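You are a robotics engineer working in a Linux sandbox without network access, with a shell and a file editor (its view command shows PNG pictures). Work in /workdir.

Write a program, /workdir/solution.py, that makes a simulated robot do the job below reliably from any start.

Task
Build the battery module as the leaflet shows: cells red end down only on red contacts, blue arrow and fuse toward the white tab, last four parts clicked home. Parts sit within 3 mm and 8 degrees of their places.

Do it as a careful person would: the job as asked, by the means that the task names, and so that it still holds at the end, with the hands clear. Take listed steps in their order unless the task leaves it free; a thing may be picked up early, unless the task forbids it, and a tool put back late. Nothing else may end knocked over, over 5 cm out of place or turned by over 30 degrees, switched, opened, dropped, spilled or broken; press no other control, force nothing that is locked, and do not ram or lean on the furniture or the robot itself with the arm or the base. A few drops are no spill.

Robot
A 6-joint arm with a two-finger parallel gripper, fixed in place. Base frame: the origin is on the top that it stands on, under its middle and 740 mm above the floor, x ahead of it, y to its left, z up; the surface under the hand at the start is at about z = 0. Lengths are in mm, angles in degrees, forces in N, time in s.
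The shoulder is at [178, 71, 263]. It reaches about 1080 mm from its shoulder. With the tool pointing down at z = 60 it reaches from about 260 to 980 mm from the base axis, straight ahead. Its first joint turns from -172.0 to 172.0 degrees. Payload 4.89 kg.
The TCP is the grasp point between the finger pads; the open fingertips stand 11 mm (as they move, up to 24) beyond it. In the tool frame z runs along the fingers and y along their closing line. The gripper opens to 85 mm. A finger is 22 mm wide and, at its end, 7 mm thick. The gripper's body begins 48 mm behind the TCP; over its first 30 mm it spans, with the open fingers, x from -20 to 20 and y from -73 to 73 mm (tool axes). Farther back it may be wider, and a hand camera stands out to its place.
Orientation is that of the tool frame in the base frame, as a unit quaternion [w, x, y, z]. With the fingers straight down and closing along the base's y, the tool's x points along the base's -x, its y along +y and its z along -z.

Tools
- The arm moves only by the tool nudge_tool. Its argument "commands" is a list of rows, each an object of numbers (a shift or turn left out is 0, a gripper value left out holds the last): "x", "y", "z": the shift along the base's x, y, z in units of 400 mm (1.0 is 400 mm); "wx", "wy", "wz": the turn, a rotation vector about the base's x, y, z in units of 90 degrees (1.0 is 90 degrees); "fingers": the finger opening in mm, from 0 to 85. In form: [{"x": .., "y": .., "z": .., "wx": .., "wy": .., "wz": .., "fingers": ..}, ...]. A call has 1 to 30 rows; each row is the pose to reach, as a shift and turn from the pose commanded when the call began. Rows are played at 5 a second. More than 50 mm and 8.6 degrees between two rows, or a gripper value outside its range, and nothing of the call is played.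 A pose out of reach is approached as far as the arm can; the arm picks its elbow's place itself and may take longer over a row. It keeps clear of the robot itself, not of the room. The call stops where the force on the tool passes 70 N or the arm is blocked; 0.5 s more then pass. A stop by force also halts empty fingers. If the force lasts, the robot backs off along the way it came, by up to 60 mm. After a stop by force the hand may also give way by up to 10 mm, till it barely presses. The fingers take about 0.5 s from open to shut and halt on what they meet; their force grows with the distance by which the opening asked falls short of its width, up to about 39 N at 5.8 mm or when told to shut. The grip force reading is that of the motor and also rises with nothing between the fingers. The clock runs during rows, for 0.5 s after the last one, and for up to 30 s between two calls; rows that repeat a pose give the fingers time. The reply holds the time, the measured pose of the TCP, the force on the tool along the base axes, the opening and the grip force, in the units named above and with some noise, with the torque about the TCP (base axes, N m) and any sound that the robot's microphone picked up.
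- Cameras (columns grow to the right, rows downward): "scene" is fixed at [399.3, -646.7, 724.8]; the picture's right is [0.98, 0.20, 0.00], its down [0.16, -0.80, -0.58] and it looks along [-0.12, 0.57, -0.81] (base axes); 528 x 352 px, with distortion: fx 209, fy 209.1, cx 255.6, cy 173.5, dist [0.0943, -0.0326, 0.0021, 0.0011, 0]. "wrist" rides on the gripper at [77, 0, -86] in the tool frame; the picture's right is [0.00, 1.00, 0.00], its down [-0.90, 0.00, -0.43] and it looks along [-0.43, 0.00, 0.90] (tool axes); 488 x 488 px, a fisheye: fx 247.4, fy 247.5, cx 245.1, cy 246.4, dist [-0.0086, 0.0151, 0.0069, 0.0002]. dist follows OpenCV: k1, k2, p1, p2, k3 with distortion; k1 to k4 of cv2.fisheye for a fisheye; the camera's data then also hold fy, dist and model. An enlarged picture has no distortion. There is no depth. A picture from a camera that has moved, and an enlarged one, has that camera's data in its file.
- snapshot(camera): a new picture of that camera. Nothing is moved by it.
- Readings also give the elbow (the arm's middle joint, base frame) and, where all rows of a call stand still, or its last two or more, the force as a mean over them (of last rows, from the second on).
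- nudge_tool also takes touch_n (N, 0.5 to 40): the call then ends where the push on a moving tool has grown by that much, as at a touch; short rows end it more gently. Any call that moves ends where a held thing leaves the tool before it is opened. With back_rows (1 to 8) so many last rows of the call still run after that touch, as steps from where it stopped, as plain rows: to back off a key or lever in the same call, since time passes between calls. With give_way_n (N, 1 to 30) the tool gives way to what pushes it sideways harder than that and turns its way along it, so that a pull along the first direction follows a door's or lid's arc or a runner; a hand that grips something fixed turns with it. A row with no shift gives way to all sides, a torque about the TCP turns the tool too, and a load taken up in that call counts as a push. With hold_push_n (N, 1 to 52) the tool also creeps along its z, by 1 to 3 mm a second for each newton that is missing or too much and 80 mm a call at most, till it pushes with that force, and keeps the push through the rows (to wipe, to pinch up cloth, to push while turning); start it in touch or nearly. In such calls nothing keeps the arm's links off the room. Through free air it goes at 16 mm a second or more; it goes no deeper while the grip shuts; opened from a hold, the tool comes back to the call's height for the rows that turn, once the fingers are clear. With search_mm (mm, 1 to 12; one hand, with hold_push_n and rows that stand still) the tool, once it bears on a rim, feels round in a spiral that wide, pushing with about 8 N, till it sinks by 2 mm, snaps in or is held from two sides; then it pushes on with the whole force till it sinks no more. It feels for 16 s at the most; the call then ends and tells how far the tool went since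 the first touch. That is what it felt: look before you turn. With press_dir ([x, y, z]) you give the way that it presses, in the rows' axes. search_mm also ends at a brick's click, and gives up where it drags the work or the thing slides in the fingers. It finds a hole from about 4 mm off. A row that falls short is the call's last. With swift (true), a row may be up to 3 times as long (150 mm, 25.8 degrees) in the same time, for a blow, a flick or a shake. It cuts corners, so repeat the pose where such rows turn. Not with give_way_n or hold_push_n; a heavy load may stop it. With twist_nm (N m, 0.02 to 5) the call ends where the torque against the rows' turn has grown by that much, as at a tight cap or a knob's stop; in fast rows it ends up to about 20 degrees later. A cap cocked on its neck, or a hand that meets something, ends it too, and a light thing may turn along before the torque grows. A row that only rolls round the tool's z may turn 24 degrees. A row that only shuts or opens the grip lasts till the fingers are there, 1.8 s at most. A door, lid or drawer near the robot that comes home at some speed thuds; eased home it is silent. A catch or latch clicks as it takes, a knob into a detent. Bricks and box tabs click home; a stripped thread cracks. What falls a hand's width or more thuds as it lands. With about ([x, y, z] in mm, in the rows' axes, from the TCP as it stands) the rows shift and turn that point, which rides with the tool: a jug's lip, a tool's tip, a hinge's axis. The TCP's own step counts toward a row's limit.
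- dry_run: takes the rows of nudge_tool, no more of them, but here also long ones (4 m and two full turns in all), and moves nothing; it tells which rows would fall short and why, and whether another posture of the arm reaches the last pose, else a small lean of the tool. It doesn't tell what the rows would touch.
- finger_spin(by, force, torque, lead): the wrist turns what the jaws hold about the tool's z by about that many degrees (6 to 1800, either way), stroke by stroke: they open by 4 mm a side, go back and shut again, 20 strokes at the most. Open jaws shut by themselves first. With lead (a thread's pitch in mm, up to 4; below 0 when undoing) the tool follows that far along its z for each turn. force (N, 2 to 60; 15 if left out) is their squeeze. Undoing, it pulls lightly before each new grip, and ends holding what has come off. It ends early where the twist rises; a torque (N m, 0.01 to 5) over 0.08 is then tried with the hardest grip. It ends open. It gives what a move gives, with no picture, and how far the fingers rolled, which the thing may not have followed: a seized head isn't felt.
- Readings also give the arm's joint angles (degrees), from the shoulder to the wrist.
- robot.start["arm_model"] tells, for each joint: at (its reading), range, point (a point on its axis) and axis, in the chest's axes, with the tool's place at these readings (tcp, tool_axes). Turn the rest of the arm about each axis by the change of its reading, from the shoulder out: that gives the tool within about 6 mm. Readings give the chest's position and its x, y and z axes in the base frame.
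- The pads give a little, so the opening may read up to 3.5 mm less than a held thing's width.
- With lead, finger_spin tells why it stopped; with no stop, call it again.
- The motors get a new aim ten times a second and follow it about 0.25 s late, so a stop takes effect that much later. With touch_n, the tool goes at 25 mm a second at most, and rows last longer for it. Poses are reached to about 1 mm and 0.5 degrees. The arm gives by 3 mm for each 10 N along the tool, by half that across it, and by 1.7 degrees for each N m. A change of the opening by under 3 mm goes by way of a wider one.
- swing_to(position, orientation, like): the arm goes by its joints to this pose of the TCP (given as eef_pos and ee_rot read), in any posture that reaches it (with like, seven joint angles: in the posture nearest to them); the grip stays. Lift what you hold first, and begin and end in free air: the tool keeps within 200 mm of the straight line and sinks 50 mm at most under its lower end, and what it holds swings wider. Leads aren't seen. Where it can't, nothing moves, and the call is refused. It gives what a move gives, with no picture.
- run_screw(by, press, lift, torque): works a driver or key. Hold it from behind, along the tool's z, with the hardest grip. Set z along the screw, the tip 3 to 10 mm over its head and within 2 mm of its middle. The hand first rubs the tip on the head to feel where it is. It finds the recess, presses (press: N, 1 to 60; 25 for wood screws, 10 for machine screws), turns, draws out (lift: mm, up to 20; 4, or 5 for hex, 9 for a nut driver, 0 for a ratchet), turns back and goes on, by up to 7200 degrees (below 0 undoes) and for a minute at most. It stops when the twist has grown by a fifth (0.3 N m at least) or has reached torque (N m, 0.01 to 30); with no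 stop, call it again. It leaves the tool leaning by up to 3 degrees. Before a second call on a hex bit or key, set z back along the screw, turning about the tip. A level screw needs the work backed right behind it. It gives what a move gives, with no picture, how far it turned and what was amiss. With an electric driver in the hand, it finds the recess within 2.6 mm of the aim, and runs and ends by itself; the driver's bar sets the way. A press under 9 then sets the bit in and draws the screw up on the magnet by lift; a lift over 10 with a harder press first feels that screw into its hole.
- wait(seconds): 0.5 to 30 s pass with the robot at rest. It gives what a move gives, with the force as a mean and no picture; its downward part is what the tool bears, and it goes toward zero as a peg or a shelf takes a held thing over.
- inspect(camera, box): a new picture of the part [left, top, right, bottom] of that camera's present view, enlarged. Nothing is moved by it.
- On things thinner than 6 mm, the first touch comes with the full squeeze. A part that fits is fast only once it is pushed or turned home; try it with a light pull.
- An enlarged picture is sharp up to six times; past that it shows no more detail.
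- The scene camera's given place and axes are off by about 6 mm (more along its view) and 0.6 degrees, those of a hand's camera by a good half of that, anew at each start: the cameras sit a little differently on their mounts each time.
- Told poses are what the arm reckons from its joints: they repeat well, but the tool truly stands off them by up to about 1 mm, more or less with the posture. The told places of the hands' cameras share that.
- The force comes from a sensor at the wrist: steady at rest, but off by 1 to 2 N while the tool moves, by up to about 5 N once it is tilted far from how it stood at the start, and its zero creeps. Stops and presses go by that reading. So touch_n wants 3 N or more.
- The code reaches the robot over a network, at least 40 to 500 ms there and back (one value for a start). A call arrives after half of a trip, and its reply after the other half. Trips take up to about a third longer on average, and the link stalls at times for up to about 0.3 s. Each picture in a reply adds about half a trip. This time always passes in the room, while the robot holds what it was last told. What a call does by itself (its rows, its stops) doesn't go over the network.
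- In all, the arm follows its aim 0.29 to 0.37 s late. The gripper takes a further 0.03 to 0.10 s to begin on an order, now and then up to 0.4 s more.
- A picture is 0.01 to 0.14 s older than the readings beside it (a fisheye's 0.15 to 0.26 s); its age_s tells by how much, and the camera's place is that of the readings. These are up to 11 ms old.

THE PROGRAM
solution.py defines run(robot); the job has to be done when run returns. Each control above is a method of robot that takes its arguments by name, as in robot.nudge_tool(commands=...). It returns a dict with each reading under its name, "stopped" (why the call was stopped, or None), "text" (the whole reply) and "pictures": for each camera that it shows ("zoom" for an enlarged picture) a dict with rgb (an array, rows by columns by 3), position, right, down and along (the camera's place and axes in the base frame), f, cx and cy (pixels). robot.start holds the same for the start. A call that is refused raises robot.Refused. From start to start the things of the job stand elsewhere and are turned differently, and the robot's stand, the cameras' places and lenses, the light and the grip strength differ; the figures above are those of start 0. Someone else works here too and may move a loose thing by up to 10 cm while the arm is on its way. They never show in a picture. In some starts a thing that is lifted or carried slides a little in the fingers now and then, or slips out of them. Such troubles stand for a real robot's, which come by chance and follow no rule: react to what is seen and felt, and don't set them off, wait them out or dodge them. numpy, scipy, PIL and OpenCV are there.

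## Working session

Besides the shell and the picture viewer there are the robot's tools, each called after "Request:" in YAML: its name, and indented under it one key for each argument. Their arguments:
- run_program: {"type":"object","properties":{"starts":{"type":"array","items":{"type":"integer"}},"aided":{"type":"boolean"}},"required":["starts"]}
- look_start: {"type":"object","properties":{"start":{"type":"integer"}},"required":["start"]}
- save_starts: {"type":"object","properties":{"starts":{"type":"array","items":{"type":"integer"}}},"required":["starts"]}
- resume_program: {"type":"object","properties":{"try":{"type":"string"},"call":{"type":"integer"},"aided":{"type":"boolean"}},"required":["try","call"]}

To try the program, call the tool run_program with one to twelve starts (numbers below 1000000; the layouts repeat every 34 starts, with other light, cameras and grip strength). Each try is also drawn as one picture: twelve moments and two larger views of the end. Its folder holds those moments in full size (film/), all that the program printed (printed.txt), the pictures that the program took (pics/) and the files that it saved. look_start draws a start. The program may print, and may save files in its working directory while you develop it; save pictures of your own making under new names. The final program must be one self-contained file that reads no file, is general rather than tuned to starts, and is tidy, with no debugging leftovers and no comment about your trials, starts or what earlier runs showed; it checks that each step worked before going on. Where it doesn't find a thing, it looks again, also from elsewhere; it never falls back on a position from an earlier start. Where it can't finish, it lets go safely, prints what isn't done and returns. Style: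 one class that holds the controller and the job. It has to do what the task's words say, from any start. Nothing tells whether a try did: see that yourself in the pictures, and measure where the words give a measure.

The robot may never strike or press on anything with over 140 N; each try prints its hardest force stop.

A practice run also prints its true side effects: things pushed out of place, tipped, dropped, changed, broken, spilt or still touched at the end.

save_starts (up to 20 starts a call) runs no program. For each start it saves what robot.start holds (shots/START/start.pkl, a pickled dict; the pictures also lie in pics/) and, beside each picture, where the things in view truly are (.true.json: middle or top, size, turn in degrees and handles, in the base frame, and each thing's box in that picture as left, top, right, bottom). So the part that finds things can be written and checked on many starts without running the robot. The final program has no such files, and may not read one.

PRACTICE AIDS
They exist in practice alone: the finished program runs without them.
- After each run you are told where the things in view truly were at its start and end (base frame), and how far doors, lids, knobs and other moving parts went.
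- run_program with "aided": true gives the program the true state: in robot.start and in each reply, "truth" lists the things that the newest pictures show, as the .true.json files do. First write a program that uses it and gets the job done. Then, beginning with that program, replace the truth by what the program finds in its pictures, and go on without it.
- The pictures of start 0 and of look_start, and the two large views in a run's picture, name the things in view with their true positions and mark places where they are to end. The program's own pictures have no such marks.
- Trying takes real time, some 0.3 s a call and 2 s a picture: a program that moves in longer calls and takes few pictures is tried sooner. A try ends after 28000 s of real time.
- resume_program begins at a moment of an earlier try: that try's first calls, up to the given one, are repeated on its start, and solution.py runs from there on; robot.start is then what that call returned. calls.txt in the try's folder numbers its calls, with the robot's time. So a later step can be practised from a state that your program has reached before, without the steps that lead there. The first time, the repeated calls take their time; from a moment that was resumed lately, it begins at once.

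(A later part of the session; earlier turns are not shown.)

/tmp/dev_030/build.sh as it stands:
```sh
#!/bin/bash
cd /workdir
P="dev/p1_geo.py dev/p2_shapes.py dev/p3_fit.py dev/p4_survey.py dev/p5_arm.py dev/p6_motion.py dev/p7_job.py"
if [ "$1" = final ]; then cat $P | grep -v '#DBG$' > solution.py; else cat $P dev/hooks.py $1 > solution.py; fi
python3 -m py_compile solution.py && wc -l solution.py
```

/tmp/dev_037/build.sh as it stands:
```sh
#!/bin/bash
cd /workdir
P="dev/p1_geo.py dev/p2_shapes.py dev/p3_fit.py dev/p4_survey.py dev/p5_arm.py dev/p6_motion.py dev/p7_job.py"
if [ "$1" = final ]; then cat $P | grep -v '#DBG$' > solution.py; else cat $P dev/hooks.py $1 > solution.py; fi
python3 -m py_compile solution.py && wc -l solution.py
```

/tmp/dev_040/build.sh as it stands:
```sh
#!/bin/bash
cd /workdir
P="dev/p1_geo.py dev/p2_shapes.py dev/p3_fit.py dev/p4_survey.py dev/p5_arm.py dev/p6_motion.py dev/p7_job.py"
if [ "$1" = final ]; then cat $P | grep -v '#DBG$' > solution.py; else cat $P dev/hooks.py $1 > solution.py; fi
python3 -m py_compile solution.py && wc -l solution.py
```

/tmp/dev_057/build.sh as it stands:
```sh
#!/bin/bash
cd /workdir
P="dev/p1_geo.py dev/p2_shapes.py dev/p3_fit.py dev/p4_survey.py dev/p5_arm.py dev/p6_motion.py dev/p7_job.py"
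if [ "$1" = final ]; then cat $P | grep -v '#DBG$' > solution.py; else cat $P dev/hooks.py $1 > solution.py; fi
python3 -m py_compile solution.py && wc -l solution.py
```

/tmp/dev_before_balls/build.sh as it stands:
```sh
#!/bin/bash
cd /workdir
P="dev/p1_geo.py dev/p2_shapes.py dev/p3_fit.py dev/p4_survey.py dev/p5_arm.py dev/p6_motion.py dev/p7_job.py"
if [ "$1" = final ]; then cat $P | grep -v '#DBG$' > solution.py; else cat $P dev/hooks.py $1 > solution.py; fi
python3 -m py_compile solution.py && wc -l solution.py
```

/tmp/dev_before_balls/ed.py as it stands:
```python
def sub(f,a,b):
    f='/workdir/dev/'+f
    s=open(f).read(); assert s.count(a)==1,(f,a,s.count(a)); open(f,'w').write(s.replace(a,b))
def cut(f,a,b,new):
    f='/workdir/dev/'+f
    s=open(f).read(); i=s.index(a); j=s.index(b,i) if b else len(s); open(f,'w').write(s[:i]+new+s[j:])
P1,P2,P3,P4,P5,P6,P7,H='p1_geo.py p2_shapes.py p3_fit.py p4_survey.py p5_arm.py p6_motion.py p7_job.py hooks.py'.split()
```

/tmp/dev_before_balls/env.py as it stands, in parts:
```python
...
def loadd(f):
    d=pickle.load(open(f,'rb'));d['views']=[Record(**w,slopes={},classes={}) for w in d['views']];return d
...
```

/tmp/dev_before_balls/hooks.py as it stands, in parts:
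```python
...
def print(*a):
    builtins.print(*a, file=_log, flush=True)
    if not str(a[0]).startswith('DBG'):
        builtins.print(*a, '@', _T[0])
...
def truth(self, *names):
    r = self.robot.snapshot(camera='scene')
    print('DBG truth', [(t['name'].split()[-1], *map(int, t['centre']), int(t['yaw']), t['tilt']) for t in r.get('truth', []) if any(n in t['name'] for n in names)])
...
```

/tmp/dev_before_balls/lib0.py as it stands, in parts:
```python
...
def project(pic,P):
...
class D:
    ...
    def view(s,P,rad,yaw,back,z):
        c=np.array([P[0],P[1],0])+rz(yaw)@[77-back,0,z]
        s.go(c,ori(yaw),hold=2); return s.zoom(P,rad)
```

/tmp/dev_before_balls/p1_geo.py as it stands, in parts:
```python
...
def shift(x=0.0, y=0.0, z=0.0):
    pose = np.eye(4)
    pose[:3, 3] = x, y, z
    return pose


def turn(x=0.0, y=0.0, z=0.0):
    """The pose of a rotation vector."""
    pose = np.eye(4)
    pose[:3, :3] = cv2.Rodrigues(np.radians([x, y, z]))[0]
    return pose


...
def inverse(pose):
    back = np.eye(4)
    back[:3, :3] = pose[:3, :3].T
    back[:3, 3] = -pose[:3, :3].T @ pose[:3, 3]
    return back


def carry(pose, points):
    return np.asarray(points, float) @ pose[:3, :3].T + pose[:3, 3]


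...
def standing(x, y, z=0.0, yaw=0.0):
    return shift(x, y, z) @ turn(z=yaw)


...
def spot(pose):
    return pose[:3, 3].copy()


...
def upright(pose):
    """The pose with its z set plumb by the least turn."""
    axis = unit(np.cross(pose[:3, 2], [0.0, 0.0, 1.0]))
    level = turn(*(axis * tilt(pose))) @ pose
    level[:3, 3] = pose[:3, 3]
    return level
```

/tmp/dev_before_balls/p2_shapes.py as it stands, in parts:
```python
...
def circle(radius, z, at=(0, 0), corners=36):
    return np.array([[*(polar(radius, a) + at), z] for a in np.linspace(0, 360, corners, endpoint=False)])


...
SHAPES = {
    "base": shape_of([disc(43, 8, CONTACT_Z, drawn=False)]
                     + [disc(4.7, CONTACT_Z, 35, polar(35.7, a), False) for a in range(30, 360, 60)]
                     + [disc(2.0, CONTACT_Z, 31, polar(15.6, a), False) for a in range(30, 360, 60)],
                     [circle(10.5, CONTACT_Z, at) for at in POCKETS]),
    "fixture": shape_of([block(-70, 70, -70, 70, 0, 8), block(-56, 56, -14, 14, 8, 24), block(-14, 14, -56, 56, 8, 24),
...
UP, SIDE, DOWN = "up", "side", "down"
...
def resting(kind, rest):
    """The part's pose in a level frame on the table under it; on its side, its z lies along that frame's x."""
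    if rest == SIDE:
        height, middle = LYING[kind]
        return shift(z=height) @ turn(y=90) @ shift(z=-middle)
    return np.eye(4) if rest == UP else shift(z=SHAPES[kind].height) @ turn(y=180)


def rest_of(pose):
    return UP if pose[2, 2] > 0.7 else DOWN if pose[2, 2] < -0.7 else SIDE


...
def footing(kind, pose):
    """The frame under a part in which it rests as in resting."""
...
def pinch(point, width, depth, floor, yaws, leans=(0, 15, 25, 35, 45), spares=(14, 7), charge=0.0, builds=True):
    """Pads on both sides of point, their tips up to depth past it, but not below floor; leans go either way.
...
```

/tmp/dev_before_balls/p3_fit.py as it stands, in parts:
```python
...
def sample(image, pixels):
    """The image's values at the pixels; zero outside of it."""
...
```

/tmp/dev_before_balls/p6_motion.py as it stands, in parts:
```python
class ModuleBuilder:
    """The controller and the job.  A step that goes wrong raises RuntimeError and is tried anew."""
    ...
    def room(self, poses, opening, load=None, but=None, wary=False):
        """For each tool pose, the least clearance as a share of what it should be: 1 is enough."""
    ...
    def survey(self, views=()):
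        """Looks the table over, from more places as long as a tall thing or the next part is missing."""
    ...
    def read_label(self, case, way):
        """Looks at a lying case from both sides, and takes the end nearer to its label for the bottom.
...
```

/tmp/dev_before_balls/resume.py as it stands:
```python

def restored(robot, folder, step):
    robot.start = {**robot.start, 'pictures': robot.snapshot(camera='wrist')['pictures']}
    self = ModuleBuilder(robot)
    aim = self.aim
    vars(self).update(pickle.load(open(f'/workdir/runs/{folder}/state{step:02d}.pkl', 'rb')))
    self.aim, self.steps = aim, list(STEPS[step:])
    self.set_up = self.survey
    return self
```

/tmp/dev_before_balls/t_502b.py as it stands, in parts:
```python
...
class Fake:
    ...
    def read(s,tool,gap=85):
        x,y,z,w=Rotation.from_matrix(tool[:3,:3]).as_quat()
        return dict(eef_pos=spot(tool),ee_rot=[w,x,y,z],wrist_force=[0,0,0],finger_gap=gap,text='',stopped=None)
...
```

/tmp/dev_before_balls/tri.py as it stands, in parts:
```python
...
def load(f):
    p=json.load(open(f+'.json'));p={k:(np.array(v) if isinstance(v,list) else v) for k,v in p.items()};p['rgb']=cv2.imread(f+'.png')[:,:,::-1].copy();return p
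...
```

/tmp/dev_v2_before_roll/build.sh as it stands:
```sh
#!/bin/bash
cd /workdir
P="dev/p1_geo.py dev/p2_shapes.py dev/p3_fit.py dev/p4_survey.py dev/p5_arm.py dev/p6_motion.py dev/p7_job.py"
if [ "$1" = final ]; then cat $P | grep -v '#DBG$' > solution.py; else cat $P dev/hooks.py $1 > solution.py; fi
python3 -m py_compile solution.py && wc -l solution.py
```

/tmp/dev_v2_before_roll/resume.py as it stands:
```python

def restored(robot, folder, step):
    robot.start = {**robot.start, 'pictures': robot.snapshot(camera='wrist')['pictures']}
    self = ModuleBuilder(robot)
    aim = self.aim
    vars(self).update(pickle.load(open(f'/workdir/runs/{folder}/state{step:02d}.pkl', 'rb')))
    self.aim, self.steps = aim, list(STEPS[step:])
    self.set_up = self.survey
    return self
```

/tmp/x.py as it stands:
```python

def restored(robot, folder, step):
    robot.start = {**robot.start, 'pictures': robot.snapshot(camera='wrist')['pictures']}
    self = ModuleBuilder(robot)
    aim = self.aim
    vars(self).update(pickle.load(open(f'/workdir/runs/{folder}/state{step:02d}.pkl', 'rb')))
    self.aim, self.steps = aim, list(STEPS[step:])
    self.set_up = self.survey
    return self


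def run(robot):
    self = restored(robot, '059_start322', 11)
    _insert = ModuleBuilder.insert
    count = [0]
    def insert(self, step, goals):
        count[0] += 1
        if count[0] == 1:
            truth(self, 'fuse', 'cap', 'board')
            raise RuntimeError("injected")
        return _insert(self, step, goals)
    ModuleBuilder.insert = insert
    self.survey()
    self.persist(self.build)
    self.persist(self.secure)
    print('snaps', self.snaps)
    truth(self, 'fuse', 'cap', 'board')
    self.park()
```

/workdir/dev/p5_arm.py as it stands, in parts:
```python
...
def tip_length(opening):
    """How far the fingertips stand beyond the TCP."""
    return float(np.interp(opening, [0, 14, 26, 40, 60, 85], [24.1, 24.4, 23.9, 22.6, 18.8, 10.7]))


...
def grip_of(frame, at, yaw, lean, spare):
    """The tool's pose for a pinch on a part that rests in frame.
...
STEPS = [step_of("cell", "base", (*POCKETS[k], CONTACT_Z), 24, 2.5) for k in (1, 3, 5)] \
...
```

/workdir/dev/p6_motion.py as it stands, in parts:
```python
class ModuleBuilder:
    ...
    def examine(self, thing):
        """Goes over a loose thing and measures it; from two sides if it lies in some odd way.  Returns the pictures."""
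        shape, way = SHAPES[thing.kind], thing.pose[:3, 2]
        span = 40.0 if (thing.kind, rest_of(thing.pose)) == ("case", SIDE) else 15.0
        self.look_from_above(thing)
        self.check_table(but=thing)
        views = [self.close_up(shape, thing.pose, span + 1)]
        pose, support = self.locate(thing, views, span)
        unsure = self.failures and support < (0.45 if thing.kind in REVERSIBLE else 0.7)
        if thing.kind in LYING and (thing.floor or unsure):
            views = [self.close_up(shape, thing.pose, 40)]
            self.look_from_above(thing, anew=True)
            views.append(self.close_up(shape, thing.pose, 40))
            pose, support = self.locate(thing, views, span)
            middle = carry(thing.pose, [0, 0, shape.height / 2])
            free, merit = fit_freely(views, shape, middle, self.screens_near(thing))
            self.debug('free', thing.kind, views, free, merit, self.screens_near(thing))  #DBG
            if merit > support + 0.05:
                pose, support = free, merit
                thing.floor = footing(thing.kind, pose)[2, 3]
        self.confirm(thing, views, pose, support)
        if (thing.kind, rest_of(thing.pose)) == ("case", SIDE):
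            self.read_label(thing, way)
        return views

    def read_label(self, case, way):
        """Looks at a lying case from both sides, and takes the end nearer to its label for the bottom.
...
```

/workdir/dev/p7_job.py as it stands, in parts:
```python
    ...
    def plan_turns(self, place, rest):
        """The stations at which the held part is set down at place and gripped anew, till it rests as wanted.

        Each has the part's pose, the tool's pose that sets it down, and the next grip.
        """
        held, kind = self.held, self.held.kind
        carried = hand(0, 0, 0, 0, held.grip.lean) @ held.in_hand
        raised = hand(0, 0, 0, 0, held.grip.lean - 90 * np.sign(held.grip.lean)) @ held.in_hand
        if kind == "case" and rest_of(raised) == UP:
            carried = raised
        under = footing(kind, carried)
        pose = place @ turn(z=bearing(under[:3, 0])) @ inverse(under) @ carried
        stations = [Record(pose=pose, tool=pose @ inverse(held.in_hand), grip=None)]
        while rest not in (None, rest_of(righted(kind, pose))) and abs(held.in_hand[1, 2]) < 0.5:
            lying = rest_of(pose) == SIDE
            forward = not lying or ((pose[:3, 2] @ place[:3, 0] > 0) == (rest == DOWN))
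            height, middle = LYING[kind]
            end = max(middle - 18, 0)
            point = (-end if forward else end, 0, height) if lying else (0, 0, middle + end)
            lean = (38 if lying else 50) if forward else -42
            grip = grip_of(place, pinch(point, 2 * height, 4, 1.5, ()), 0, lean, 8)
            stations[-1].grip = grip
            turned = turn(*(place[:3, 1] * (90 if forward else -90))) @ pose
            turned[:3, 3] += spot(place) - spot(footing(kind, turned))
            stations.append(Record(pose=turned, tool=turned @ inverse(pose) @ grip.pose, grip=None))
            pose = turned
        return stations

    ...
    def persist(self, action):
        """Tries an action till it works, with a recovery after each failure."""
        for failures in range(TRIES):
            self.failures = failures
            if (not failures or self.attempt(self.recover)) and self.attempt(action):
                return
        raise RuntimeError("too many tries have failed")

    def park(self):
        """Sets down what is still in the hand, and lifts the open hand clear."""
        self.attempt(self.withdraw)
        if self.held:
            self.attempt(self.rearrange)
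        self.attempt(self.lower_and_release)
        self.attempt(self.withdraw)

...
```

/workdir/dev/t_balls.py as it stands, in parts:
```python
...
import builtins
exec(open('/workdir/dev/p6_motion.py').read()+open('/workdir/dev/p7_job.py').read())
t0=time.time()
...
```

```bash
cd /workdir; grep -n "cap" runs/059_start324/log.txt | cut -c1-170 | head -24; grep -n "^LYING\|^REVERSIBLE\|^STRAY_COLOURS\|^FALLEN" -A2 dev/p*.py | cut -c1-200; grep -n "def painted" -A22 dev/p3_fit.py; grep -n "def lettering" -A14 dev/p3_fit.py; grep -n "def resting" -A10 dev/p2_shapes.py; grep -n '"cap"' dev/p[1-4]*.py | cut -c1-220; cat dev/t_502c.py | head -30
```

```text
135:DBG STEP 10 cap t 717.5
136:DBG 60 t722 locate cap 0.92 [  76.5 -455.7    8.9] tilt 0.0 [0.92] | true-est [-1.5 -0.3  0.1] tilt 0 yaw 148.0
137:DBG grip cap lean 15 room 1.63 suits False open 39
138:DBG 61 t726 locate cap 0.77 [  76.6 -455.8    8.9] tilt 0.0 [0.77] | true-est [-1.6 -0.2  0.1] tilt 0 yaw 148.0
140:forced drop cap [ 194.9 -469.    44.6] from base 301
141:DBG truth [('cap', 241, -449, 9, 62, 180)]
142:Trouble: the cap was dropped.
144:DBG STEP 10 cap t 758.5
145:DBG 62 t766 locate cap 0.91 [ 242.1 -448.5    8.9] tilt 0.0 [0.91] | true-est [-1.1 -0.5  0.1] tilt 180 yaw 62.0
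146:DBG grip cap lean 0 room 3.0 suits True open 39
147:DBG 63 t771 locate cap 0.88 [ 242.2 -448.3    8.9] tilt 0.0 [0.88] | true-est [-1.2 -0.7  0.1] tilt 180 yaw 62.0
149:DBG 64 t784 in hand cap 0.89 [ 451.7 -309.4  152.6] tilt 0.7 [-0.1  1.   0.1] [-0.1 -0.7 -0. ] | true-est [-0.7 -0.6  0.4] tilt 179 yaw 75.0
151:DBG 65 t790 in hand cap 0.84 [ 452.1 -308.3  146.8] tilt 0.3 [ 0.4  1.3 -0.9] [-0.2 -0.1 -0. ] | true-est [-1.1 -1.7 -0.8] tilt 179 yaw 75.0
165:Trouble: the cap does not go in.
166:DBG 66 t859 in hand cap 0.86 [ 481.7 -129.2   54. ] tilt 0.5 [-0.4  1.   0.4] [-0.2 -0.  -0. ] | true-est [-0.7 -0.8 -0. ] tilt 179 yaw 74.0
168:DBG STEP 10 cap t 882.0
169:DBG 67 t889 locate cap 0.89 [ 481.1 -129.7    8.9] tilt 0.0 [0.89] | true-est [-1.1 -0.3  0.1] tilt 180 yaw 75.0
170:DBG grip cap lean 0 room 3.0 suits True open 39
171:DBG 68 t893 locate cap 0.88 [ 481.  -129.5    8.9] tilt 0.0 [0.88] | true-est [-1.  -0.5  0.1] tilt 180 yaw 75.0
173:Trouble: the fingers missed the cap.
176:DBG STEP 10 cap t 926.8
177:DBG 69 t933 locate cap 0.90 [ 562.9 -167.3    8.9] tilt 0.0 [0.3, 0.9] | true-est [-0.9 -0.7  0.1] tilt 180 yaw 73.0
178:DBG grip cap lean 0 room 3.0 suits True open 39
179:DBG 70 t938 locate cap 0.89 [ 562.9 -167.3    8.9] tilt 0.0 [0.89] | true-est [-0.9 -0.7  0.1] tilt 180 yaw 73.0
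dev/p2_shapes.py:88:LYING = {"cell": (13.0, 32.5), "fuse": (4.5, 22.5), "sleeve": (16.0, 13.0), "cap": (12.5, 9.0), "case": (43.0, 68.0)}
dev/p2_shapes.py:89:REVERSIBLE = ("sleeve", "case")
dev/p2_shapes.py-90-
dev/p2_shapes.py-91-
--
dev/p4_survey.py:187:FALLEN = [
dev/p4_survey.py-188-    pattern_of("case", 80, ("dark", 68, patch(-60, 60, -27, 27), 0.85), ("dark", 45, patch(-60, 60, -36, 36), 0.85),
dev/p4_survey.py-189-               ("light", 68, frame_of(68, 43, 12, 24), 0.7), yaws=range(0, 180, 15), rest=SIDE),
--
dev/p4_survey.py:191:STRAY_COLOURS = {"cell": "green", "fuse": "orange", "cap": "blue"}
dev/p4_survey.py-192-
dev/p4_survey.py-193-
198:def painted(view, shape, pose, screens=(), shifts=0.0):
199-    """How well the shape's colours show where they belong, from 0 to 1."""
200-    shares = []
201-    for colour, points in shape.paint:
202-        points = carry(pose, points)
203-        points = points[~hidden(points, spot(view.pose), [(pose, shape.solids), *screens])]
204-        if len(points):
205-            shares.append(sample(colour_classes(view)[colour], project(view, points + shifts)).mean(axis=-1))
206-    return np.mean(shares, axis=0) if shares else 1.0
207-
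208-
209-def lettering(view, case, z, screens):
210-    """How much print shows on the case's wall at this height; its highlights run lengthwise and do not count."""
211-    rings = np.array([circle(42.8, z + step, corners=120) for step in np.arange(-10, 10.1, 0.5)])
212-    middles, eye = carry(case, rings[20]), spot(view.pose)
213-    facing = np.sum(unit(middles - carry(case, [0, 0, z])) * unit(eye - middles), axis=1) > 0.35
214-    shown = facing & ~hidden(middles, eye, [*screens, *view.screens]) & within(view, project(view, middles), 30)
215-    grey = sample(view.rgb.min(axis=2).astype(np.float32), project(view, carry(case, rings)))
216-    return np.sum(np.abs(np.diff(grey, axis=0)).mean(axis=0)[shown])
217-
218-
219-def likeness(views, shape, pose, shifts, step, screens=()):
220-    """How well edges and colours suit the shape at each of the shifts from the pose, which lie a step apart."""
209:def lettering(view, case, z, screens):
210-    """How much print shows on the case's wall at this height; its highlights run lengthwise and do not count."""
211-    rings = np.array([circle(42.8, z + step, corners=120) for step in np.arange(-10, 10.1, 0.5)])
212-    middles, eye = carry(case, rings[20]), spot(view.pose)
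213-    facing = np.sum(unit(middles - carry(case, [0, 0, z])) * unit(eye - middles), axis=1) > 0.35
214-    shown = facing & ~hidden(middles, eye, [*screens, *view.screens]) & within(view, project(view, middles), 30)
215-    grey = sample(view.rgb.min(axis=2).astype(np.float32), project(view, carry(case, rings)))
216-    return np.sum(np.abs(np.diff(grey, axis=0)).mean(axis=0)[shown])
217-
218-
219-def likeness(views, shape, pose, shifts, step, screens=()):
220-    """How well edges and colours suit the shape at each of the shifts from the pose, which lie a step apart."""
221-    score = np.zeros(len(shifts))
222-    for view in views:
223-        points, _, normals, scale = outline(view, shape, pose, [*screens, *view.screens])
92:def resting(kind, rest):
93-    """The part's pose in a level frame on the table under it; on its side, its z lies along that frame's x."""
94-    if rest == SIDE:
95-        height, middle = LYING[kind]
96-        return shift(z=height) @ turn(y=90) @ shift(z=-middle)
97-    return np.eye(4) if rest == UP else shift(z=SHAPES[kind].height) @ turn(y=180)
98-
99-
100-def rest_of(pose):
101-    return UP if pose[2, 2] > 0.7 else DOWN if pose[2, 2] < -0.7 else SIDE
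102-
dev/p2_shapes.py:70:    "cap": shape_of([disc(12.35, 0.3, 17.9)],
dev/p2_shapes.py:88:LYING = {"cell": (13.0, 32.5), "fuse": (4.5, 22.5), "sleeve": (16.0, 13.0), "cap": (12.5, 9.0), "case": (43.0, 68.0)}
dev/p2_shapes.py:143:    ("cap", UP): [pinch((0, 0, 13), 25, 5, 1.5, ALL_ROUND)],
dev/p2_shapes.py:144:    ("cap", SIDE): [pinch((0, 0, 12.5), 25, 8, 1.5, ACROSS), makeshift((0, 0, 12.5), 18, 8, 1.5, ENDWISE)],
dev/p2_shapes.py:158:PINCHES.update({(kind, DOWN): PINCHES[kind, UP] for kind in ("cell", "cap")})
dev/p4_survey.py:174:    pattern_of("cap", 24, ("blue", 16, ring(0, 10), 0.8), ("open", 9, ring(22, 30), 0.6)),
dev/p4_survey.py:191:STRAY_COLOURS = {"cell": "green", "fuse": "orange", "cap": "blue"}
import json,sys,time,copy,pickle
exec(open('/workdir/solution.py').read())
exec(open('/workdir/dev/env.py').read().split("np.set_printoptions")[1].join(["np.set_printoptions",""]) if 0 else "np.set_printoptions"+open('/workdir/dev/env.py').read().split("np.set_printoptions")[1])
D='/workdir/runs/057_start502/pics/'
P=lambda n: loadpic(D+n)
first=P('000_wrist')
MOUNT=shift(77,0,-86); MOUNT[:3,:3]=Rotation.from_matrix(np.column_stack([[0,1,0],[-0.9,0,-0.43],[-0.43,0,0.9]])).as_matrix()
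class Fake:
    Refused=type('R',(Exception,),{})
    def __init__(s): s.start=s.read(camera_pose(first)@inverse(MOUNT)); s.start['pictures']={'wrist':first}; s.pic=None
    def read(s,tool,gap=85):
        x,y,z,w=Rotation.from_matrix(tool[:3,:3]).as_quat()
        return dict(eef_pos=spot(tool),ee_rot=[w,x,y,z],wrist_force=[0,0,0],finger_gap=gap,text='',stopped=None)
    def dry_run(s,**k): return dict(text='')
    def inspect(s,**k): return dict(text='',pictures={'zoom':s.pic})
r=Fake(); m=ModuleBuilder(r)
def at(n,gap=24.5):
    r.pic=P(n); m.reading=r.read(camera_pose(r.pic)@inverse(MOUNT),gap); m.aim=m.tool
m.base=standing(501,-310,0,90)
def views_of(ns):
    V=[]
    for n in ns: at(n); V.append(m.take_picture(r.pic))
    return V
ims=[]
for names in (('133_zoom','142_zoom'),('220_zoom','228_zoom')):
    place=standing(0,0,0,0)
    g0=grip_of(place,pinch((0,0,50),26,10,0,()),0,0,14)
    m.held=Record(kind='cell',solids=SHAPES['cell'].solids,grip=g0,in_hand=inverse(g0.pose),as_taken=inverse(g0.pose),doubt=0)
    st=m.plan_turns(place,DOWN)
    for k,n in enumerate(names):
```

```bash
cd /workdir; cat > dev/t_cap.py <<'E'
exec(open('/workdir/dev/env.py').read())
exec(open('/workdir/dev/p6_motion.py').read()+open('/workdir/dev/p7_job.py').read())
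def hollowness(view, pose):
    grey = view.rgb.sum(axis=2).astype(np.float32)
    top = upright(footing('cap', pose))
    return [float(np.median(sample(grey, project(view, carry(top, circle(r, 17.9, corners=36)))))) for r in (1,3, 5, 7, 9, 10, 11)]
n=0
R=[]
for f in sorted(glob.glob('/workdir/runs/0[345]*/log.txt')):
    for l in open(f):
        w=l.split()
        if len(w)>5 and w[3]=='locate' and w[4]=='cap' and float(w[5])>0.6:
            try: d=loadd(f.replace('log.txt',f'd{int(w[1]):03d}.pkl'))
            except Exception: continue
            if rest_of(d['pose'])==SIDE: continue
            h=hollowness(d['views'][0],d['pose'])
            R.append((np.mean(h[1:3])/h[-1],f.split('/')[3],w[1],np.round(h),l.split('|')[-1].strip()[-22:]))
R.sort(key=lambda r:r[0])
for r in R[:22]+R[-3:]: print(round(r[0],2),*r[1:])
print(len(R))
st=pickle.load(open('/workdir/runs/059_start324/state10.pkl','rb'))
b=ModuleBuilder.__new__(ModuleBuilder); vars(b).update(st); b.steps=list(STEPS[10:]); b.things=[]
for lean in (50,47,45,43,40):
  for yaw in range(0,360,45):
    place=standing(560,-100,0,yaw)
    g=grip_of(place,pinch((0,0,9),25,4,1.5,()),0,lean,8)
    pose=place@resting('cap',DOWN)
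    turned=turn(*(place[:3,1]*90))@pose; turned[:3,3]+=spot(place)-spot(footing('cap',turned))
    t=turned@inverse(pose)@g.pose
    tips=carry(t,[[s*11,0,tip_length(25)] for s in (1,-1)])[:,2].min()
    print(lean,yaw,b.room([shift(z=12)@g.pose,shift(z=12)@t,g.pose,t],33).round(1),spot(g.pose)[2].round(1),spot(t)[2].round(1),tips.round(1),end=' | ')
    if yaw>=90: break
  print()
E
python3 dev/t_cap.py
```

```text
0.16 059_start324 70 [ 63.  60.  61.  70. 243. 369. 368.] 0.1] tilt 180 yaw 73.0
0.19 059_start324 68 [ 99.  76.  71.  82. 257. 388. 391.] 0.1] tilt 180 yaw 75.0
0.22 059_start324 81 [ 60.  65.  80.  98. 222. 326. 332.] 0.1] tilt 180 yaw 15.0
0.23 059_start324 91 [ 65.  73.  91. 115. 245. 364. 360.] .1] tilt 180 yaw -30.0
0.25 059_start324 86 [126.  85.  89. 106. 211. 336. 344.]  0.1] tilt 180 yaw 0.0
0.29 059_start324 75 [ 92.  85.  97. 115. 238. 315. 318.]  0.1] tilt 180 yaw 9.0
0.29 059_start324 96 [116. 107. 113. 125. 269. 380. 384.] .1] tilt 180 yaw -46.0
0.31 059_start324 63 [109.  96. 105. 120. 240. 322. 324.] 0.1] tilt 180 yaw 62.0
0.95 059_start322 67 [284. 279. 283. 286. 288. 289. 295.]  0.9] tilt 0 yaw 111.0
0.97 033_start231 62 [248. 248. 249. 245. 246. 252. 257.]  1. ] tilt 0 yaw 163.0
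0.97 059_start322 65 [278. 279. 288. 294. 298. 300. 292.]   0.1] tilt 0 yaw 51.0
0.97 032_start220 59 [271. 282. 290. 294. 298. 299. 294.]   0.1] tilt 0 yaw 51.0
0.97 055_start307 59 [263. 262. 268. 272. 276. 276. 272.] 0.1] tilt 0 yaw -173.0
1.0 055_start308 64 [275. 275. 279. 279. 279. 282. 277.]   0.1] tilt 0 yaw 73.0
1.0 033_start234 62 [264. 266. 266. 274. 268. 266. 266.] .4 0.1] tilt 0 yaw 3.0
1.0 034_start240 56 [235. 239. 235. 236. 242. 241. 237.]   0.1] tilt 0 yaw 73.0
1.0 059_start323 78 [307. 303. 307. 311. 315. 309. 304.]  0.1] tilt 0 yaw 165.0
1.01 032_start215 57 [280. 277. 277. 284. 280. 275. 275.]   0.1] tilt 0 yaw 93.0
1.01 033_start234 59 [263. 260. 263. 261. 260. 265. 259.]   0.9] tilt 0 yaw 17.0
1.01 059_start331 65 [314. 317. 315. 325. 320. 323. 313.]  0.1] tilt 0 yaw 179.0
1.01 031_start206 56 [241. 240. 240. 239. 239. 241. 237.]   0.1] tilt 0 yaw 73.0
1.02 032_start217 57 [325. 327. 333. 335. 326. 328. 325.]  0.1] tilt 0 yaw -66.0
1.15 037_start247 58 [401. 382. 358. 336. 323. 326. 323.]  0.1] tilt 0 yaw 120.0
1.15 031_start201 60 [377. 363. 349. 330. 318. 313. 309.]  0.1] tilt 0 yaw -55.0
1.17 037_start254 68 [354. 342. 318. 297. 291. 289. 281.]   0.1] tilt 0 yaw 51.0
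112
50 0 [-0.4  3.  -0.7  3. ] 25.3 29.1 3.7 | 50 45 [1.1 3.  0.1 3. ] 25.3 29.1 3.7 | 50 90 [1.1 3.  0.1 3. ] 25.3 29.1 3.7 | 
47 0 [ 0.3  3.  -0.1  2.8] 25.9 29.0 4.0 | 47 45 [1.7 3.  0.7 2.8] 25.9 29.0 4.0 | 47 90 [1.7 3.  0.7 2.8] 25.9 29.0 4.0 | 
45 0 [0.8 3.  0.4 2.5] 26.2 28.9 4.2 | 45 45 [2.1 3.  1.1 2.5] 26.2 28.9 4.2 | 45 90 [2.1 3.  1.1 2.5] 26.2 28.9 4.2 | 
43 0 [1.3 3.  0.9 2.2] 26.5 28.8 4.5 | 43 45 [2.4 3.  1.5 2.2] 26.5 28.8 4.5 | 43 90 [2.5 3.  1.5 2.2] 26.5 28.8 4.5 | 
40 0 [2.1 2.6 1.7 1.6] 26.9 27.5 3.7 | 40 45 [3.  2.6 2.1 1.6] 26.9 27.5 3.7 | 40 90 [3.  2.6 2.1 1.6] 26.9 27.5 3.7 | 
```

```bash
cd /workdir; cp -r dev /tmp/dev_v4; python3 - <<'E'
exec(open('/workdir/dev/ed.py').read())
sub(P3,'''def lettering(view, case, z, screens):
''','''def shows_hollow(view, cap):
    """Whether a standing cap has its open end up: its middle is then much darker than its rim."""
    grey, frame = view.rgb.sum(axis=2).astype(np.float32), footing("cap", cap)
    rings = carry(frame, np.array([circle(radius, SHAPES["cap"].height, corners=36) for radius in (4, 11)]))
    middle, rim = np.median(sample(grey, project(view, rings)), axis=1)
    return middle < 0.6 * rim


def lettering(view, case, z, screens):
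''')
sub(P6,'''            self.read_label(thing, way)
''','''            self.read_label(thing, way)
        if (thing.kind, rest_of(thing.pose)) == ("cap", UP if shows_hollow(views[-1], thing.pose) else DOWN):
            thing.pose = thing.pose @ resting("cap", DOWN)
''')
sub(P7,'lean = (38 if lying else 50) if forward else -42','lean = -42 if not forward else 38 if lying else 50 if kind == "cell" else 42')
E
python3 - <<'E'
exec(open('/workdir/dev/ed.py').read())
sub(P6,'''        if (thing.kind, rest_of(thing.pose)) == ("cap", UP if shows_hollow(views[-1], thing.pose) else DOWN):
            thing.pose = thing.pose @ resting("cap", DOWN)
''','''        if thing.kind == "cap" and rest_of(thing.pose) == (UP if shows_hollow(views[-1], thing.pose) else DOWN):
            thing.pose = thing.pose @ resting("cap", DOWN)
''')
E
sed -n 66,74p dev/p2_shapes.py; grep -n "def circle" -A5 dev/p*.py; grep -n "def carry" -A4 dev/p1_geo.py; grep -n "def sample" -A8 dev/p*.py
cat >> dev/t_cap.py <<'E'
bad=0
for r in R:
    d=loadd(f'/workdir/runs/{r[1]}/d{int(r[2]):03d}.pkl')
    for v in d['views']:
        for p in (d['pose'],d['pose']@resting('cap',DOWN)):
            if shows_hollow(v,p)!=(r[0]<0.5): bad+=1; print('BAD',r[1],r[2])
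print('bad',bad)
E
python3 dev/t_cap.py | tail -3; awk '$2>735 && $2<760' runs/059_start324/calls.txt
```

```text
    "board": shape_of([disc(38.5, 0, 2.5), block(18.3, 31.7, -17, 17, 2.5, 16.3),
                       block(-31.7, -18.7, -13.2, 13.2, 2.5, 20)],
                      [rectangle(-4.4, 4.4, -7.4, 7.4, 2.5), rectangle(23.6, 26.4, -13.3, 13.3, 16.3)],
                      2.5, [("dark", rectangle(20.5, 29.5, -12, 12, 16.4))], 360),
    "cap": shape_of([disc(12.35, 0.3, 17.9)],
                    paint=[("blue", np.vstack([circle(8, 18.1, corners=8), circle(12.7, 9, corners=8)]))]),
    "fuse": shape_of([block(-4.25, 4.25, -14.15, 14.15, 12.1, 32.4), block(-0.4, 0.4, -12.9, -5.1, 0, 12),
                      block(-0.4, 0.4, 5.1, 12.9, 0, 12)], spacing=1.2, period=180,
                     paint=[("orange", np.array(list(itertools.product((-4.6, 4.6), (-11, 0, 11), (16, 29)))))]),
dev/p2_shapes.py:4:def circle(radius, z, at=(0, 0), corners=36):
dev/p2_shapes.py-5-    return np.array([[*(polar(radius, a) + at), z] for a in np.linspace(0, 360, corners, endpoint=False)])
dev/p2_shapes.py-6-
dev/p2_shapes.py-7-
dev/p2_shapes.py-8-def rectangle(x0, x1, y0, y1, z):
dev/p2_shapes.py-9-    return np.array([[x0, y0, z], [x1, y0, z], [x1, y1, z], [x0, y1, z]], float)
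42:def carry(pose, points):
43-    return np.asarray(points, float) @ pose[:3, :3].T + pose[:3, 3]
44-
45-
46-def unit(vectors):
dev/p3_fit.py:35:def sample(image, pixels):
dev/p3_fit.py-36-    """The image's values at the pixels; zero outside of it."""
dev/p3_fit.py-37-    flat = np.clip(pixels, -9.0, 9999.0).reshape(-1, 2).astype(np.float32)
dev/p3_fit.py-38-    grid = np.zeros((-(-len(flat) // 1000) * 1000, 2), np.float32)
dev/p3_fit.py-39-    grid[:len(flat)] = flat
dev/p3_fit.py-40-    values = cv2.remap(image, grid.reshape(-1, 1000, 2), None, cv2.INTER_LINEAR)
dev/p3_fit.py-41-    return values.reshape(len(grid), -1)[:len(flat)].reshape(pixels.shape[:-1] + image.shape[2:])
dev/p3_fit.py-42-
dev/p3_fit.py-43-
43 0 [1.3 3.  0.9 2.2] 26.5 28.8 4.5 | 43 45 [2.4 3.  1.5 2.2] 26.5 28.8 4.5 | 43 90 [2.5 3.  1.5 2.2] 26.5 28.8 4.5 | 
40 0 [2.1 2.6 1.7 1.6] 26.9 27.5 3.7 | 40 45 [3.  2.6 2.1 1.6] 26.9 27.5 3.7 | 40 90 [3.  2.6 2.1 1.6] 26.9 27.5 3.7 | 
bad 0
423 736.3 s nudge_tool
424 739.1 s dry_run
425 740.9 s nudge_tool
426 742.6 s nudge_tool
427 744.4 s nudge_tool
428 744.6 s snapshot
429 747.0 s nudge_tool
430 747.3 s dry_run
431 751.5 s nudge_tool
432 751.8 s snapshot
433 752.3 s dry_run
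434 755.1 s nudge_tool
435 755.5 s snapshot
436 756.0 s dry_run
437 758.5 s nudge_tool
438 758.9 s snapshot
```

```bash
cd /workdir; cat dev/resume.py > /tmp/x.py; cat >> /tmp/x.py <<'E'


def run(robot):
    self = restored(robot, '059_start324', 10)
    _sd = ModuleBuilder.set_down
    def sd(self, pose):
        thing = _sd(self, pose)
        truth(self, 'cap')
        return thing
    ModuleBuilder.set_down = sd
    self.survey()
    self.persist(self.build)
    print('snaps', self.snaps)
    truth(self, 'cap', 'board')
    self.park()
E
dev/build.sh /tmp/x.py
```

```text
2025 solution.py
```

Request:
resume_program:
  try: "059_start324"
  call: 438
  aided: true

```text
start 324: the program ran to its end; ended at 894 s after 84 calls; force stops 0; side effects: none; picture: runs/067_start324/film.png
truly, at the start (base frame, mm): green battery cell middle [852.0, -413.0, 33.0], turned -130.0 degrees; green battery cell middle [733.0, -300.0, 39.0], turned 145.0 degrees; green battery cell middle [681.0, -302.0, 39.0], turned 168.0 degrees; green battery cell middle [410.0, -470.0, 33.0], turned 166.0 degrees; green battery cell middle [719.0, -120.0, 33.0], turned 124.0 degrees; green battery cell middle [695.0, -178.0, 13.0], turned 178.0 degrees; green battery cell middle [605.0, -144.0, 33.0], turned 1.0 degrees; bus plate middle [283.0, -233.0, 27.0], turned -169.0 degrees; spacer sleeve middle [53.0, -294.0, 13.0], turned -69.0 degrees; guard board middle [450.0, -117.0, 10.0], turned -3.0 degrees; retainer cap middle [75.0, -456.0, 9.0], turned 148.0 degrees; orange fuse middle [347.0, -414.0, 5.0], turned 180.0 degrees; module case middle [691.0, -413.0, 68.0], turned 170.0 degrees; module lid middle [155.0, -484.0, 7.0], turned -3.0 degrees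; contact base middle [450.0, -306.0, 22.0], turned 180.0 degrees; cell rack middle [706.0, -273.0, 9.0], turned -178.0 degrees
truly, at the end (base frame, mm): green battery cell middle [427.0, -323.0, 48.0], turned -4.0 degrees; green battery cell middle [474.0, -296.0, 48.0], turned 153.0 degrees; green battery cell middle [427.0, -297.0, 48.0], turned -179.0 degrees; green battery cell middle [474.0, -323.0, 48.0], turned 141.0 degrees; green battery cell middle [450.0, -282.0, 48.0], turned 101.0 degrees; green battery cell middle [451.0, -337.0, 48.0], turned -17.0 degrees; bus plate middle [450.0, -310.0, 100.0], turned -178.0 degrees; guard board middle [450.0, -310.0, 121.0], turned -179.0 degrees; retainer cap middle [450.0, -310.0, 123.0], turned -58.0 degrees; orange fuse middle [347.0, -414.0, 5.0], turned 180.0 degrees; module case middle [691.0, -413.0, 68.0], turned 170.0 degrees; module lid middle [155.0, -484.0, 7.0], turned -3.0 degrees; contact base middle [450.0, -306.0, 22.0], turned -179.0 degrees; board rest middle [300.0, -360.0, 5.0], turned 180.0 degrees; fuse block middle [195.0, -295.0, 9.0], turned 180.0 degrees; cell rack middle [706.0, -273.0, 9.0], turned -178.0 degrees
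snaps 1 @ 888.4
```

```bash
cd /workdir; grep -v creep runs/067_start324/log.txt | cut -c1-200; grep -n '"lid"' dev/p[1-4]*.py | cut -c1-200;  sed -n 75,87p dev/p2_shapes.py; grep -n "lid\|board" runs/059_start325/log.txt | tail -30 | cut -c1-190
```

```text
DBG stock [] missing {}
DBG STEP 10 cap t 768.3
DBG 1 t774 locate cap 0.88 [ 242.1 -448.1    8.9] tilt 0.0 [0.88] | true-est [-1.1 -0.9  0.1] tilt 180 yaw 62.0
DBG grip cap lean 0 room 3.0 suits False open 39
DBG 2 t778 locate cap 0.87 [ 242.  -448.2    8.9] tilt 180.0 [0.87] | true-est [-1.  -0.8  0.1] tilt 180 yaw 62.0
DBG squeeze gap 24.8 F [0.6 0.2 1.1] off [-0.3 -0.3  0.8]
DBG 3 t796 in hand cap 0.96 [511.1 -99.1  55.4] tilt 179.1 [-0.3  1.3 -1. ] [-0.1 -0.8  0. ] | true-est [-0.1 -0.9 -0.4] tilt 180 yaw 106.0
DBG truth [('cap', 511, -100, 9, 106, 180)]
DBG squeeze gap 24.8 F [-0.9  0.1  0.6] off [ 0.3  0.1 -0.1]
DBG 4 t813 in hand cap 0.87 [511.2 -98.5  35.4] tilt 89.7 [-1.8  1.2  1.6] [ 0.   0.3 -0. ] | true-est [-1.2 -0.5  1.6] tilt 90 yaw 45.0
DBG truth [('cap', 509, -101, 13, 45, 90)]
DBG squeeze gap 24.4 F [-1.   0.2 -0.1] off [ 0.4 -0.2 -0.3]
DBG 5 t831 in hand cap 0.84 [512.6 -99.3  36.6] tilt 1.1 [-1.5  1.1 -0.1] [0.1 1.3 0.1] | true-est [-0.6 -0.7 -0.6] tilt 1 yaw 0.0
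DBG truth [('cap', 511, -99, 9, 0, 0)]
DBG 6 t845 locate cap 0.90 [510.8 -98.3   8.9] tilt 0.0 [0.9] | true-est [ 0.2 -0.7  0.1] tilt 0 yaw 0.0
DBG grip cap lean 0 room 3.0 suits True open 39
DBG 7 t849 locate cap 0.89 [510.8 -98.2   8.9] tilt 0.0 [0.89] | true-est [ 0.2 -0.8  0.1] tilt 0 yaw 0.0
DBG squeeze gap 24.8 F [0.4 0.2 0.5] off [ 0.   0.1 -0.1]
DBG 8 t862 in hand cap 0.87 [ 452.6 -308.8  151.4] tilt 0.7 [0.1 1.3 1.5] [-0.  -0.9  0. ] | true-est [-1.6 -0.2  1.6] tilt 0 yaw -58.0
DBG felt [-0.4 -0.2  5.1] [0.6 0.  0.4] False
DBG heard: snap 1 nudge_tool
DBG centre [-0.4 -0.2] [0.7 0.  1.3]
DBG 9 t888 built cap 0.95 [ 451.  -308.9  122.8] tilt 0.8 [0.  0.  0.3] [-0.8  0.1 -0.1] | true-est [-1.  -1.1  0.2] tilt 0 yaw -58.0
DBG 10 t888 anew board 0.86 [ 450.6 -309.4  120.8] tilt 0.0 [-0.3 -0.3 -0.3] | true-est [-0.6 -0.6  0.2] tilt 0 yaw -179.0
snaps 1
DBG truth [('board', 450, -310, 121, -179, 0), ('cap', 450, -310, 123, -58, 0), ('rest', 300, -360, 5, 180, 0)]
dev/p2_shapes.py:76:    "lid": shape_of([disc(40.6, 0, 6, drawn=False), disc(43, 6, 14)],
dev/p2_shapes.py:154:    ("lid", UP): [pinch((0, 0, 10), 5.6, 4, 5, ENDWISE)]
dev/p4_survey.py:176:    pattern_of("lid", 80, ("dark", 9, ring(0, 39), 0.95), ("open", 9, ring(49, 58), 0.85)),
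    "case": shape_of([disc(42.8, 0, 136)], [circle(41.4, 136), circle(41.4, 0)], 4.0),
    "lid": shape_of([disc(40.6, 0, 6, drawn=False), disc(43, 6, 14)],
                    [circle(38, 14), rectangle(-2.8, 2.8, -36, 36, 14)], 3.0, period=180),
    "rack": shape_of([block(-105, 105, -55, 55, 0, RACK_Z), block(-97, 97, -47, 47, RACK_Z, 18)]),
    "rest": shape_of([block(-24, -16, -30, 30, 0, 9), block(16, 24, -30, 30, 0, 9), block(-16, 16, -4, 4, 0, 9)]),
    "fuse block": shape_of([block(-25, 25, -20, 20, 0, 4), block(-19, 19, -8, 8, 4, 18)]),
    "leaflet": shape_of([block(-195, -z / 2, -212, 212, z, z + 45) for z in range(0, 270, 45)]),
}


# ---------------------------------------------------------------- how parts rest and how they are gripped

UP, SIDE, DOWN = "up", "side", "down"
292:DBG stock [('rack', 773, -188, 0.82)] missing {'lid': 3}
293:DBG stock [('rack', 773, -188, 0.81)] missing {'lid': 3}
297:DBG stock [('rack', 773, -188, 0.83)] missing {'lid': 3}
298:DBG STEP 13 lid t 1438.5
299:DBG 97 t1448 locate lid 0.31 [ 430.8 -279.3    6.9] tilt 4.3 [0.28, 0.27] | true-est [-0.8  1.3  0.1] tilt 180 yaw 57.0
300:Trouble: the lid is not where it was seen.
301:DBG stock [] missing {'lid': 3}
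302:DBG stock [] missing {'lid': 3}
303:DBG stock [('rack', 773, -188, 0.84)] missing {'lid': 3}
304:DBG stock [] missing {'lid': 3}
305:DBG STEP 13 lid t 1499.4
306:DBG 98 t1507 locate lid 0.25 [ 429.4 -278.     6.5] tilt 7.2 [0.23, 0.23] | true-est [0.6 0.  0.5] tilt 180 yaw 57.0
307:Trouble: the lid is not where it was seen.
308:DBG stock [('rack', 773, -188, 0.85)] missing {'lid': 4}
309:DBG stock [] missing {'lid': 4}
310:DBG stock [('rack', 773, -188, 0.84)] missing {'lid': 4}
311:DBG stock [('rack', 773, -188, 0.83)] missing {'lid': 4}
312:DBG STEP 13 lid t 1557.5
313:DBG 99 t1565 locate lid 0.31 [ 429.3 -277.1    7. ] tilt 0.0 [0.25, 0.31] | true-est [ 0.7 -0.9  0. ] tilt 180 yaw 57.0
314:Trouble: the lid is not where it was seen.
315:DBG stock [] missing {'lid': 4}
316:DBG stock [('rack', 773, -188, 0.85)] missing {'lid': 4}
317:DBG stock [('rack', 773, -188, 0.82)] missing {'lid': 4}
318:DBG stock [('rack', 773, -188, 0.82)] missing {'lid': 4}
319:DBG STEP 13 lid t 1614.2
320:DBG 100 t1621 locate lid 0.40 [ 430.1 -278.2    1. ] tilt 0.3 [0.28, 0.27] | true-est [-0.1  0.2  6. ] tilt 180 yaw 57.0
321:DBG grip lid lean 0 room 2.82 suits True open 19.6
322:DBG 101 t1625 locate lid 0.27 [ 432.8 -276.2    7. ] tilt 0.0 [0.25, 0.27] | true-est [-2.8 -1.8  0. ] tilt 180 yaw 57.0
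323:Trouble: the lid is not where it was seen.
324:Given up, as too many tries have failed.  Not done: lid.
```

```bash
cd /workdir; dev/build.sh final; cp solution.py /tmp/final_v5.py; grep -c DBG solution.py; awk 'length>120{print FILENAME": "FNR": "length}' solution.py; diff /tmp/final_v4.py solution.py
```

```text
1903 solution.py
0
456a457,464
> def shows_hollow(view, cap):
>     """Whether a standing cap has its open end up: its middle is then much darker than its rim."""
>     grey, frame = view.rgb.sum(axis=2).astype(np.float32), footing("cap", cap)
>     rings = carry(frame, np.array([circle(radius, SHAPES["cap"].height, corners=36) for radius in (4, 11)]))
>     middle, rim = np.median(sample(grey, project(view, rings)), axis=1)
>     return middle < 0.6 * rim
> 
> 
1389a1398,1399
>         if thing.kind == "cap" and rest_of(thing.pose) == (UP if shows_hollow(views[-1], thing.pose) else DOWN):
>             thing.pose = thing.pose @ resting("cap", DOWN)
1557c1567
<             lean = (38 if lying else 50) if forward else -42
---
>             lean = -42 if not forward else 38 if lying else 50 if kind == "cell" else 42
```

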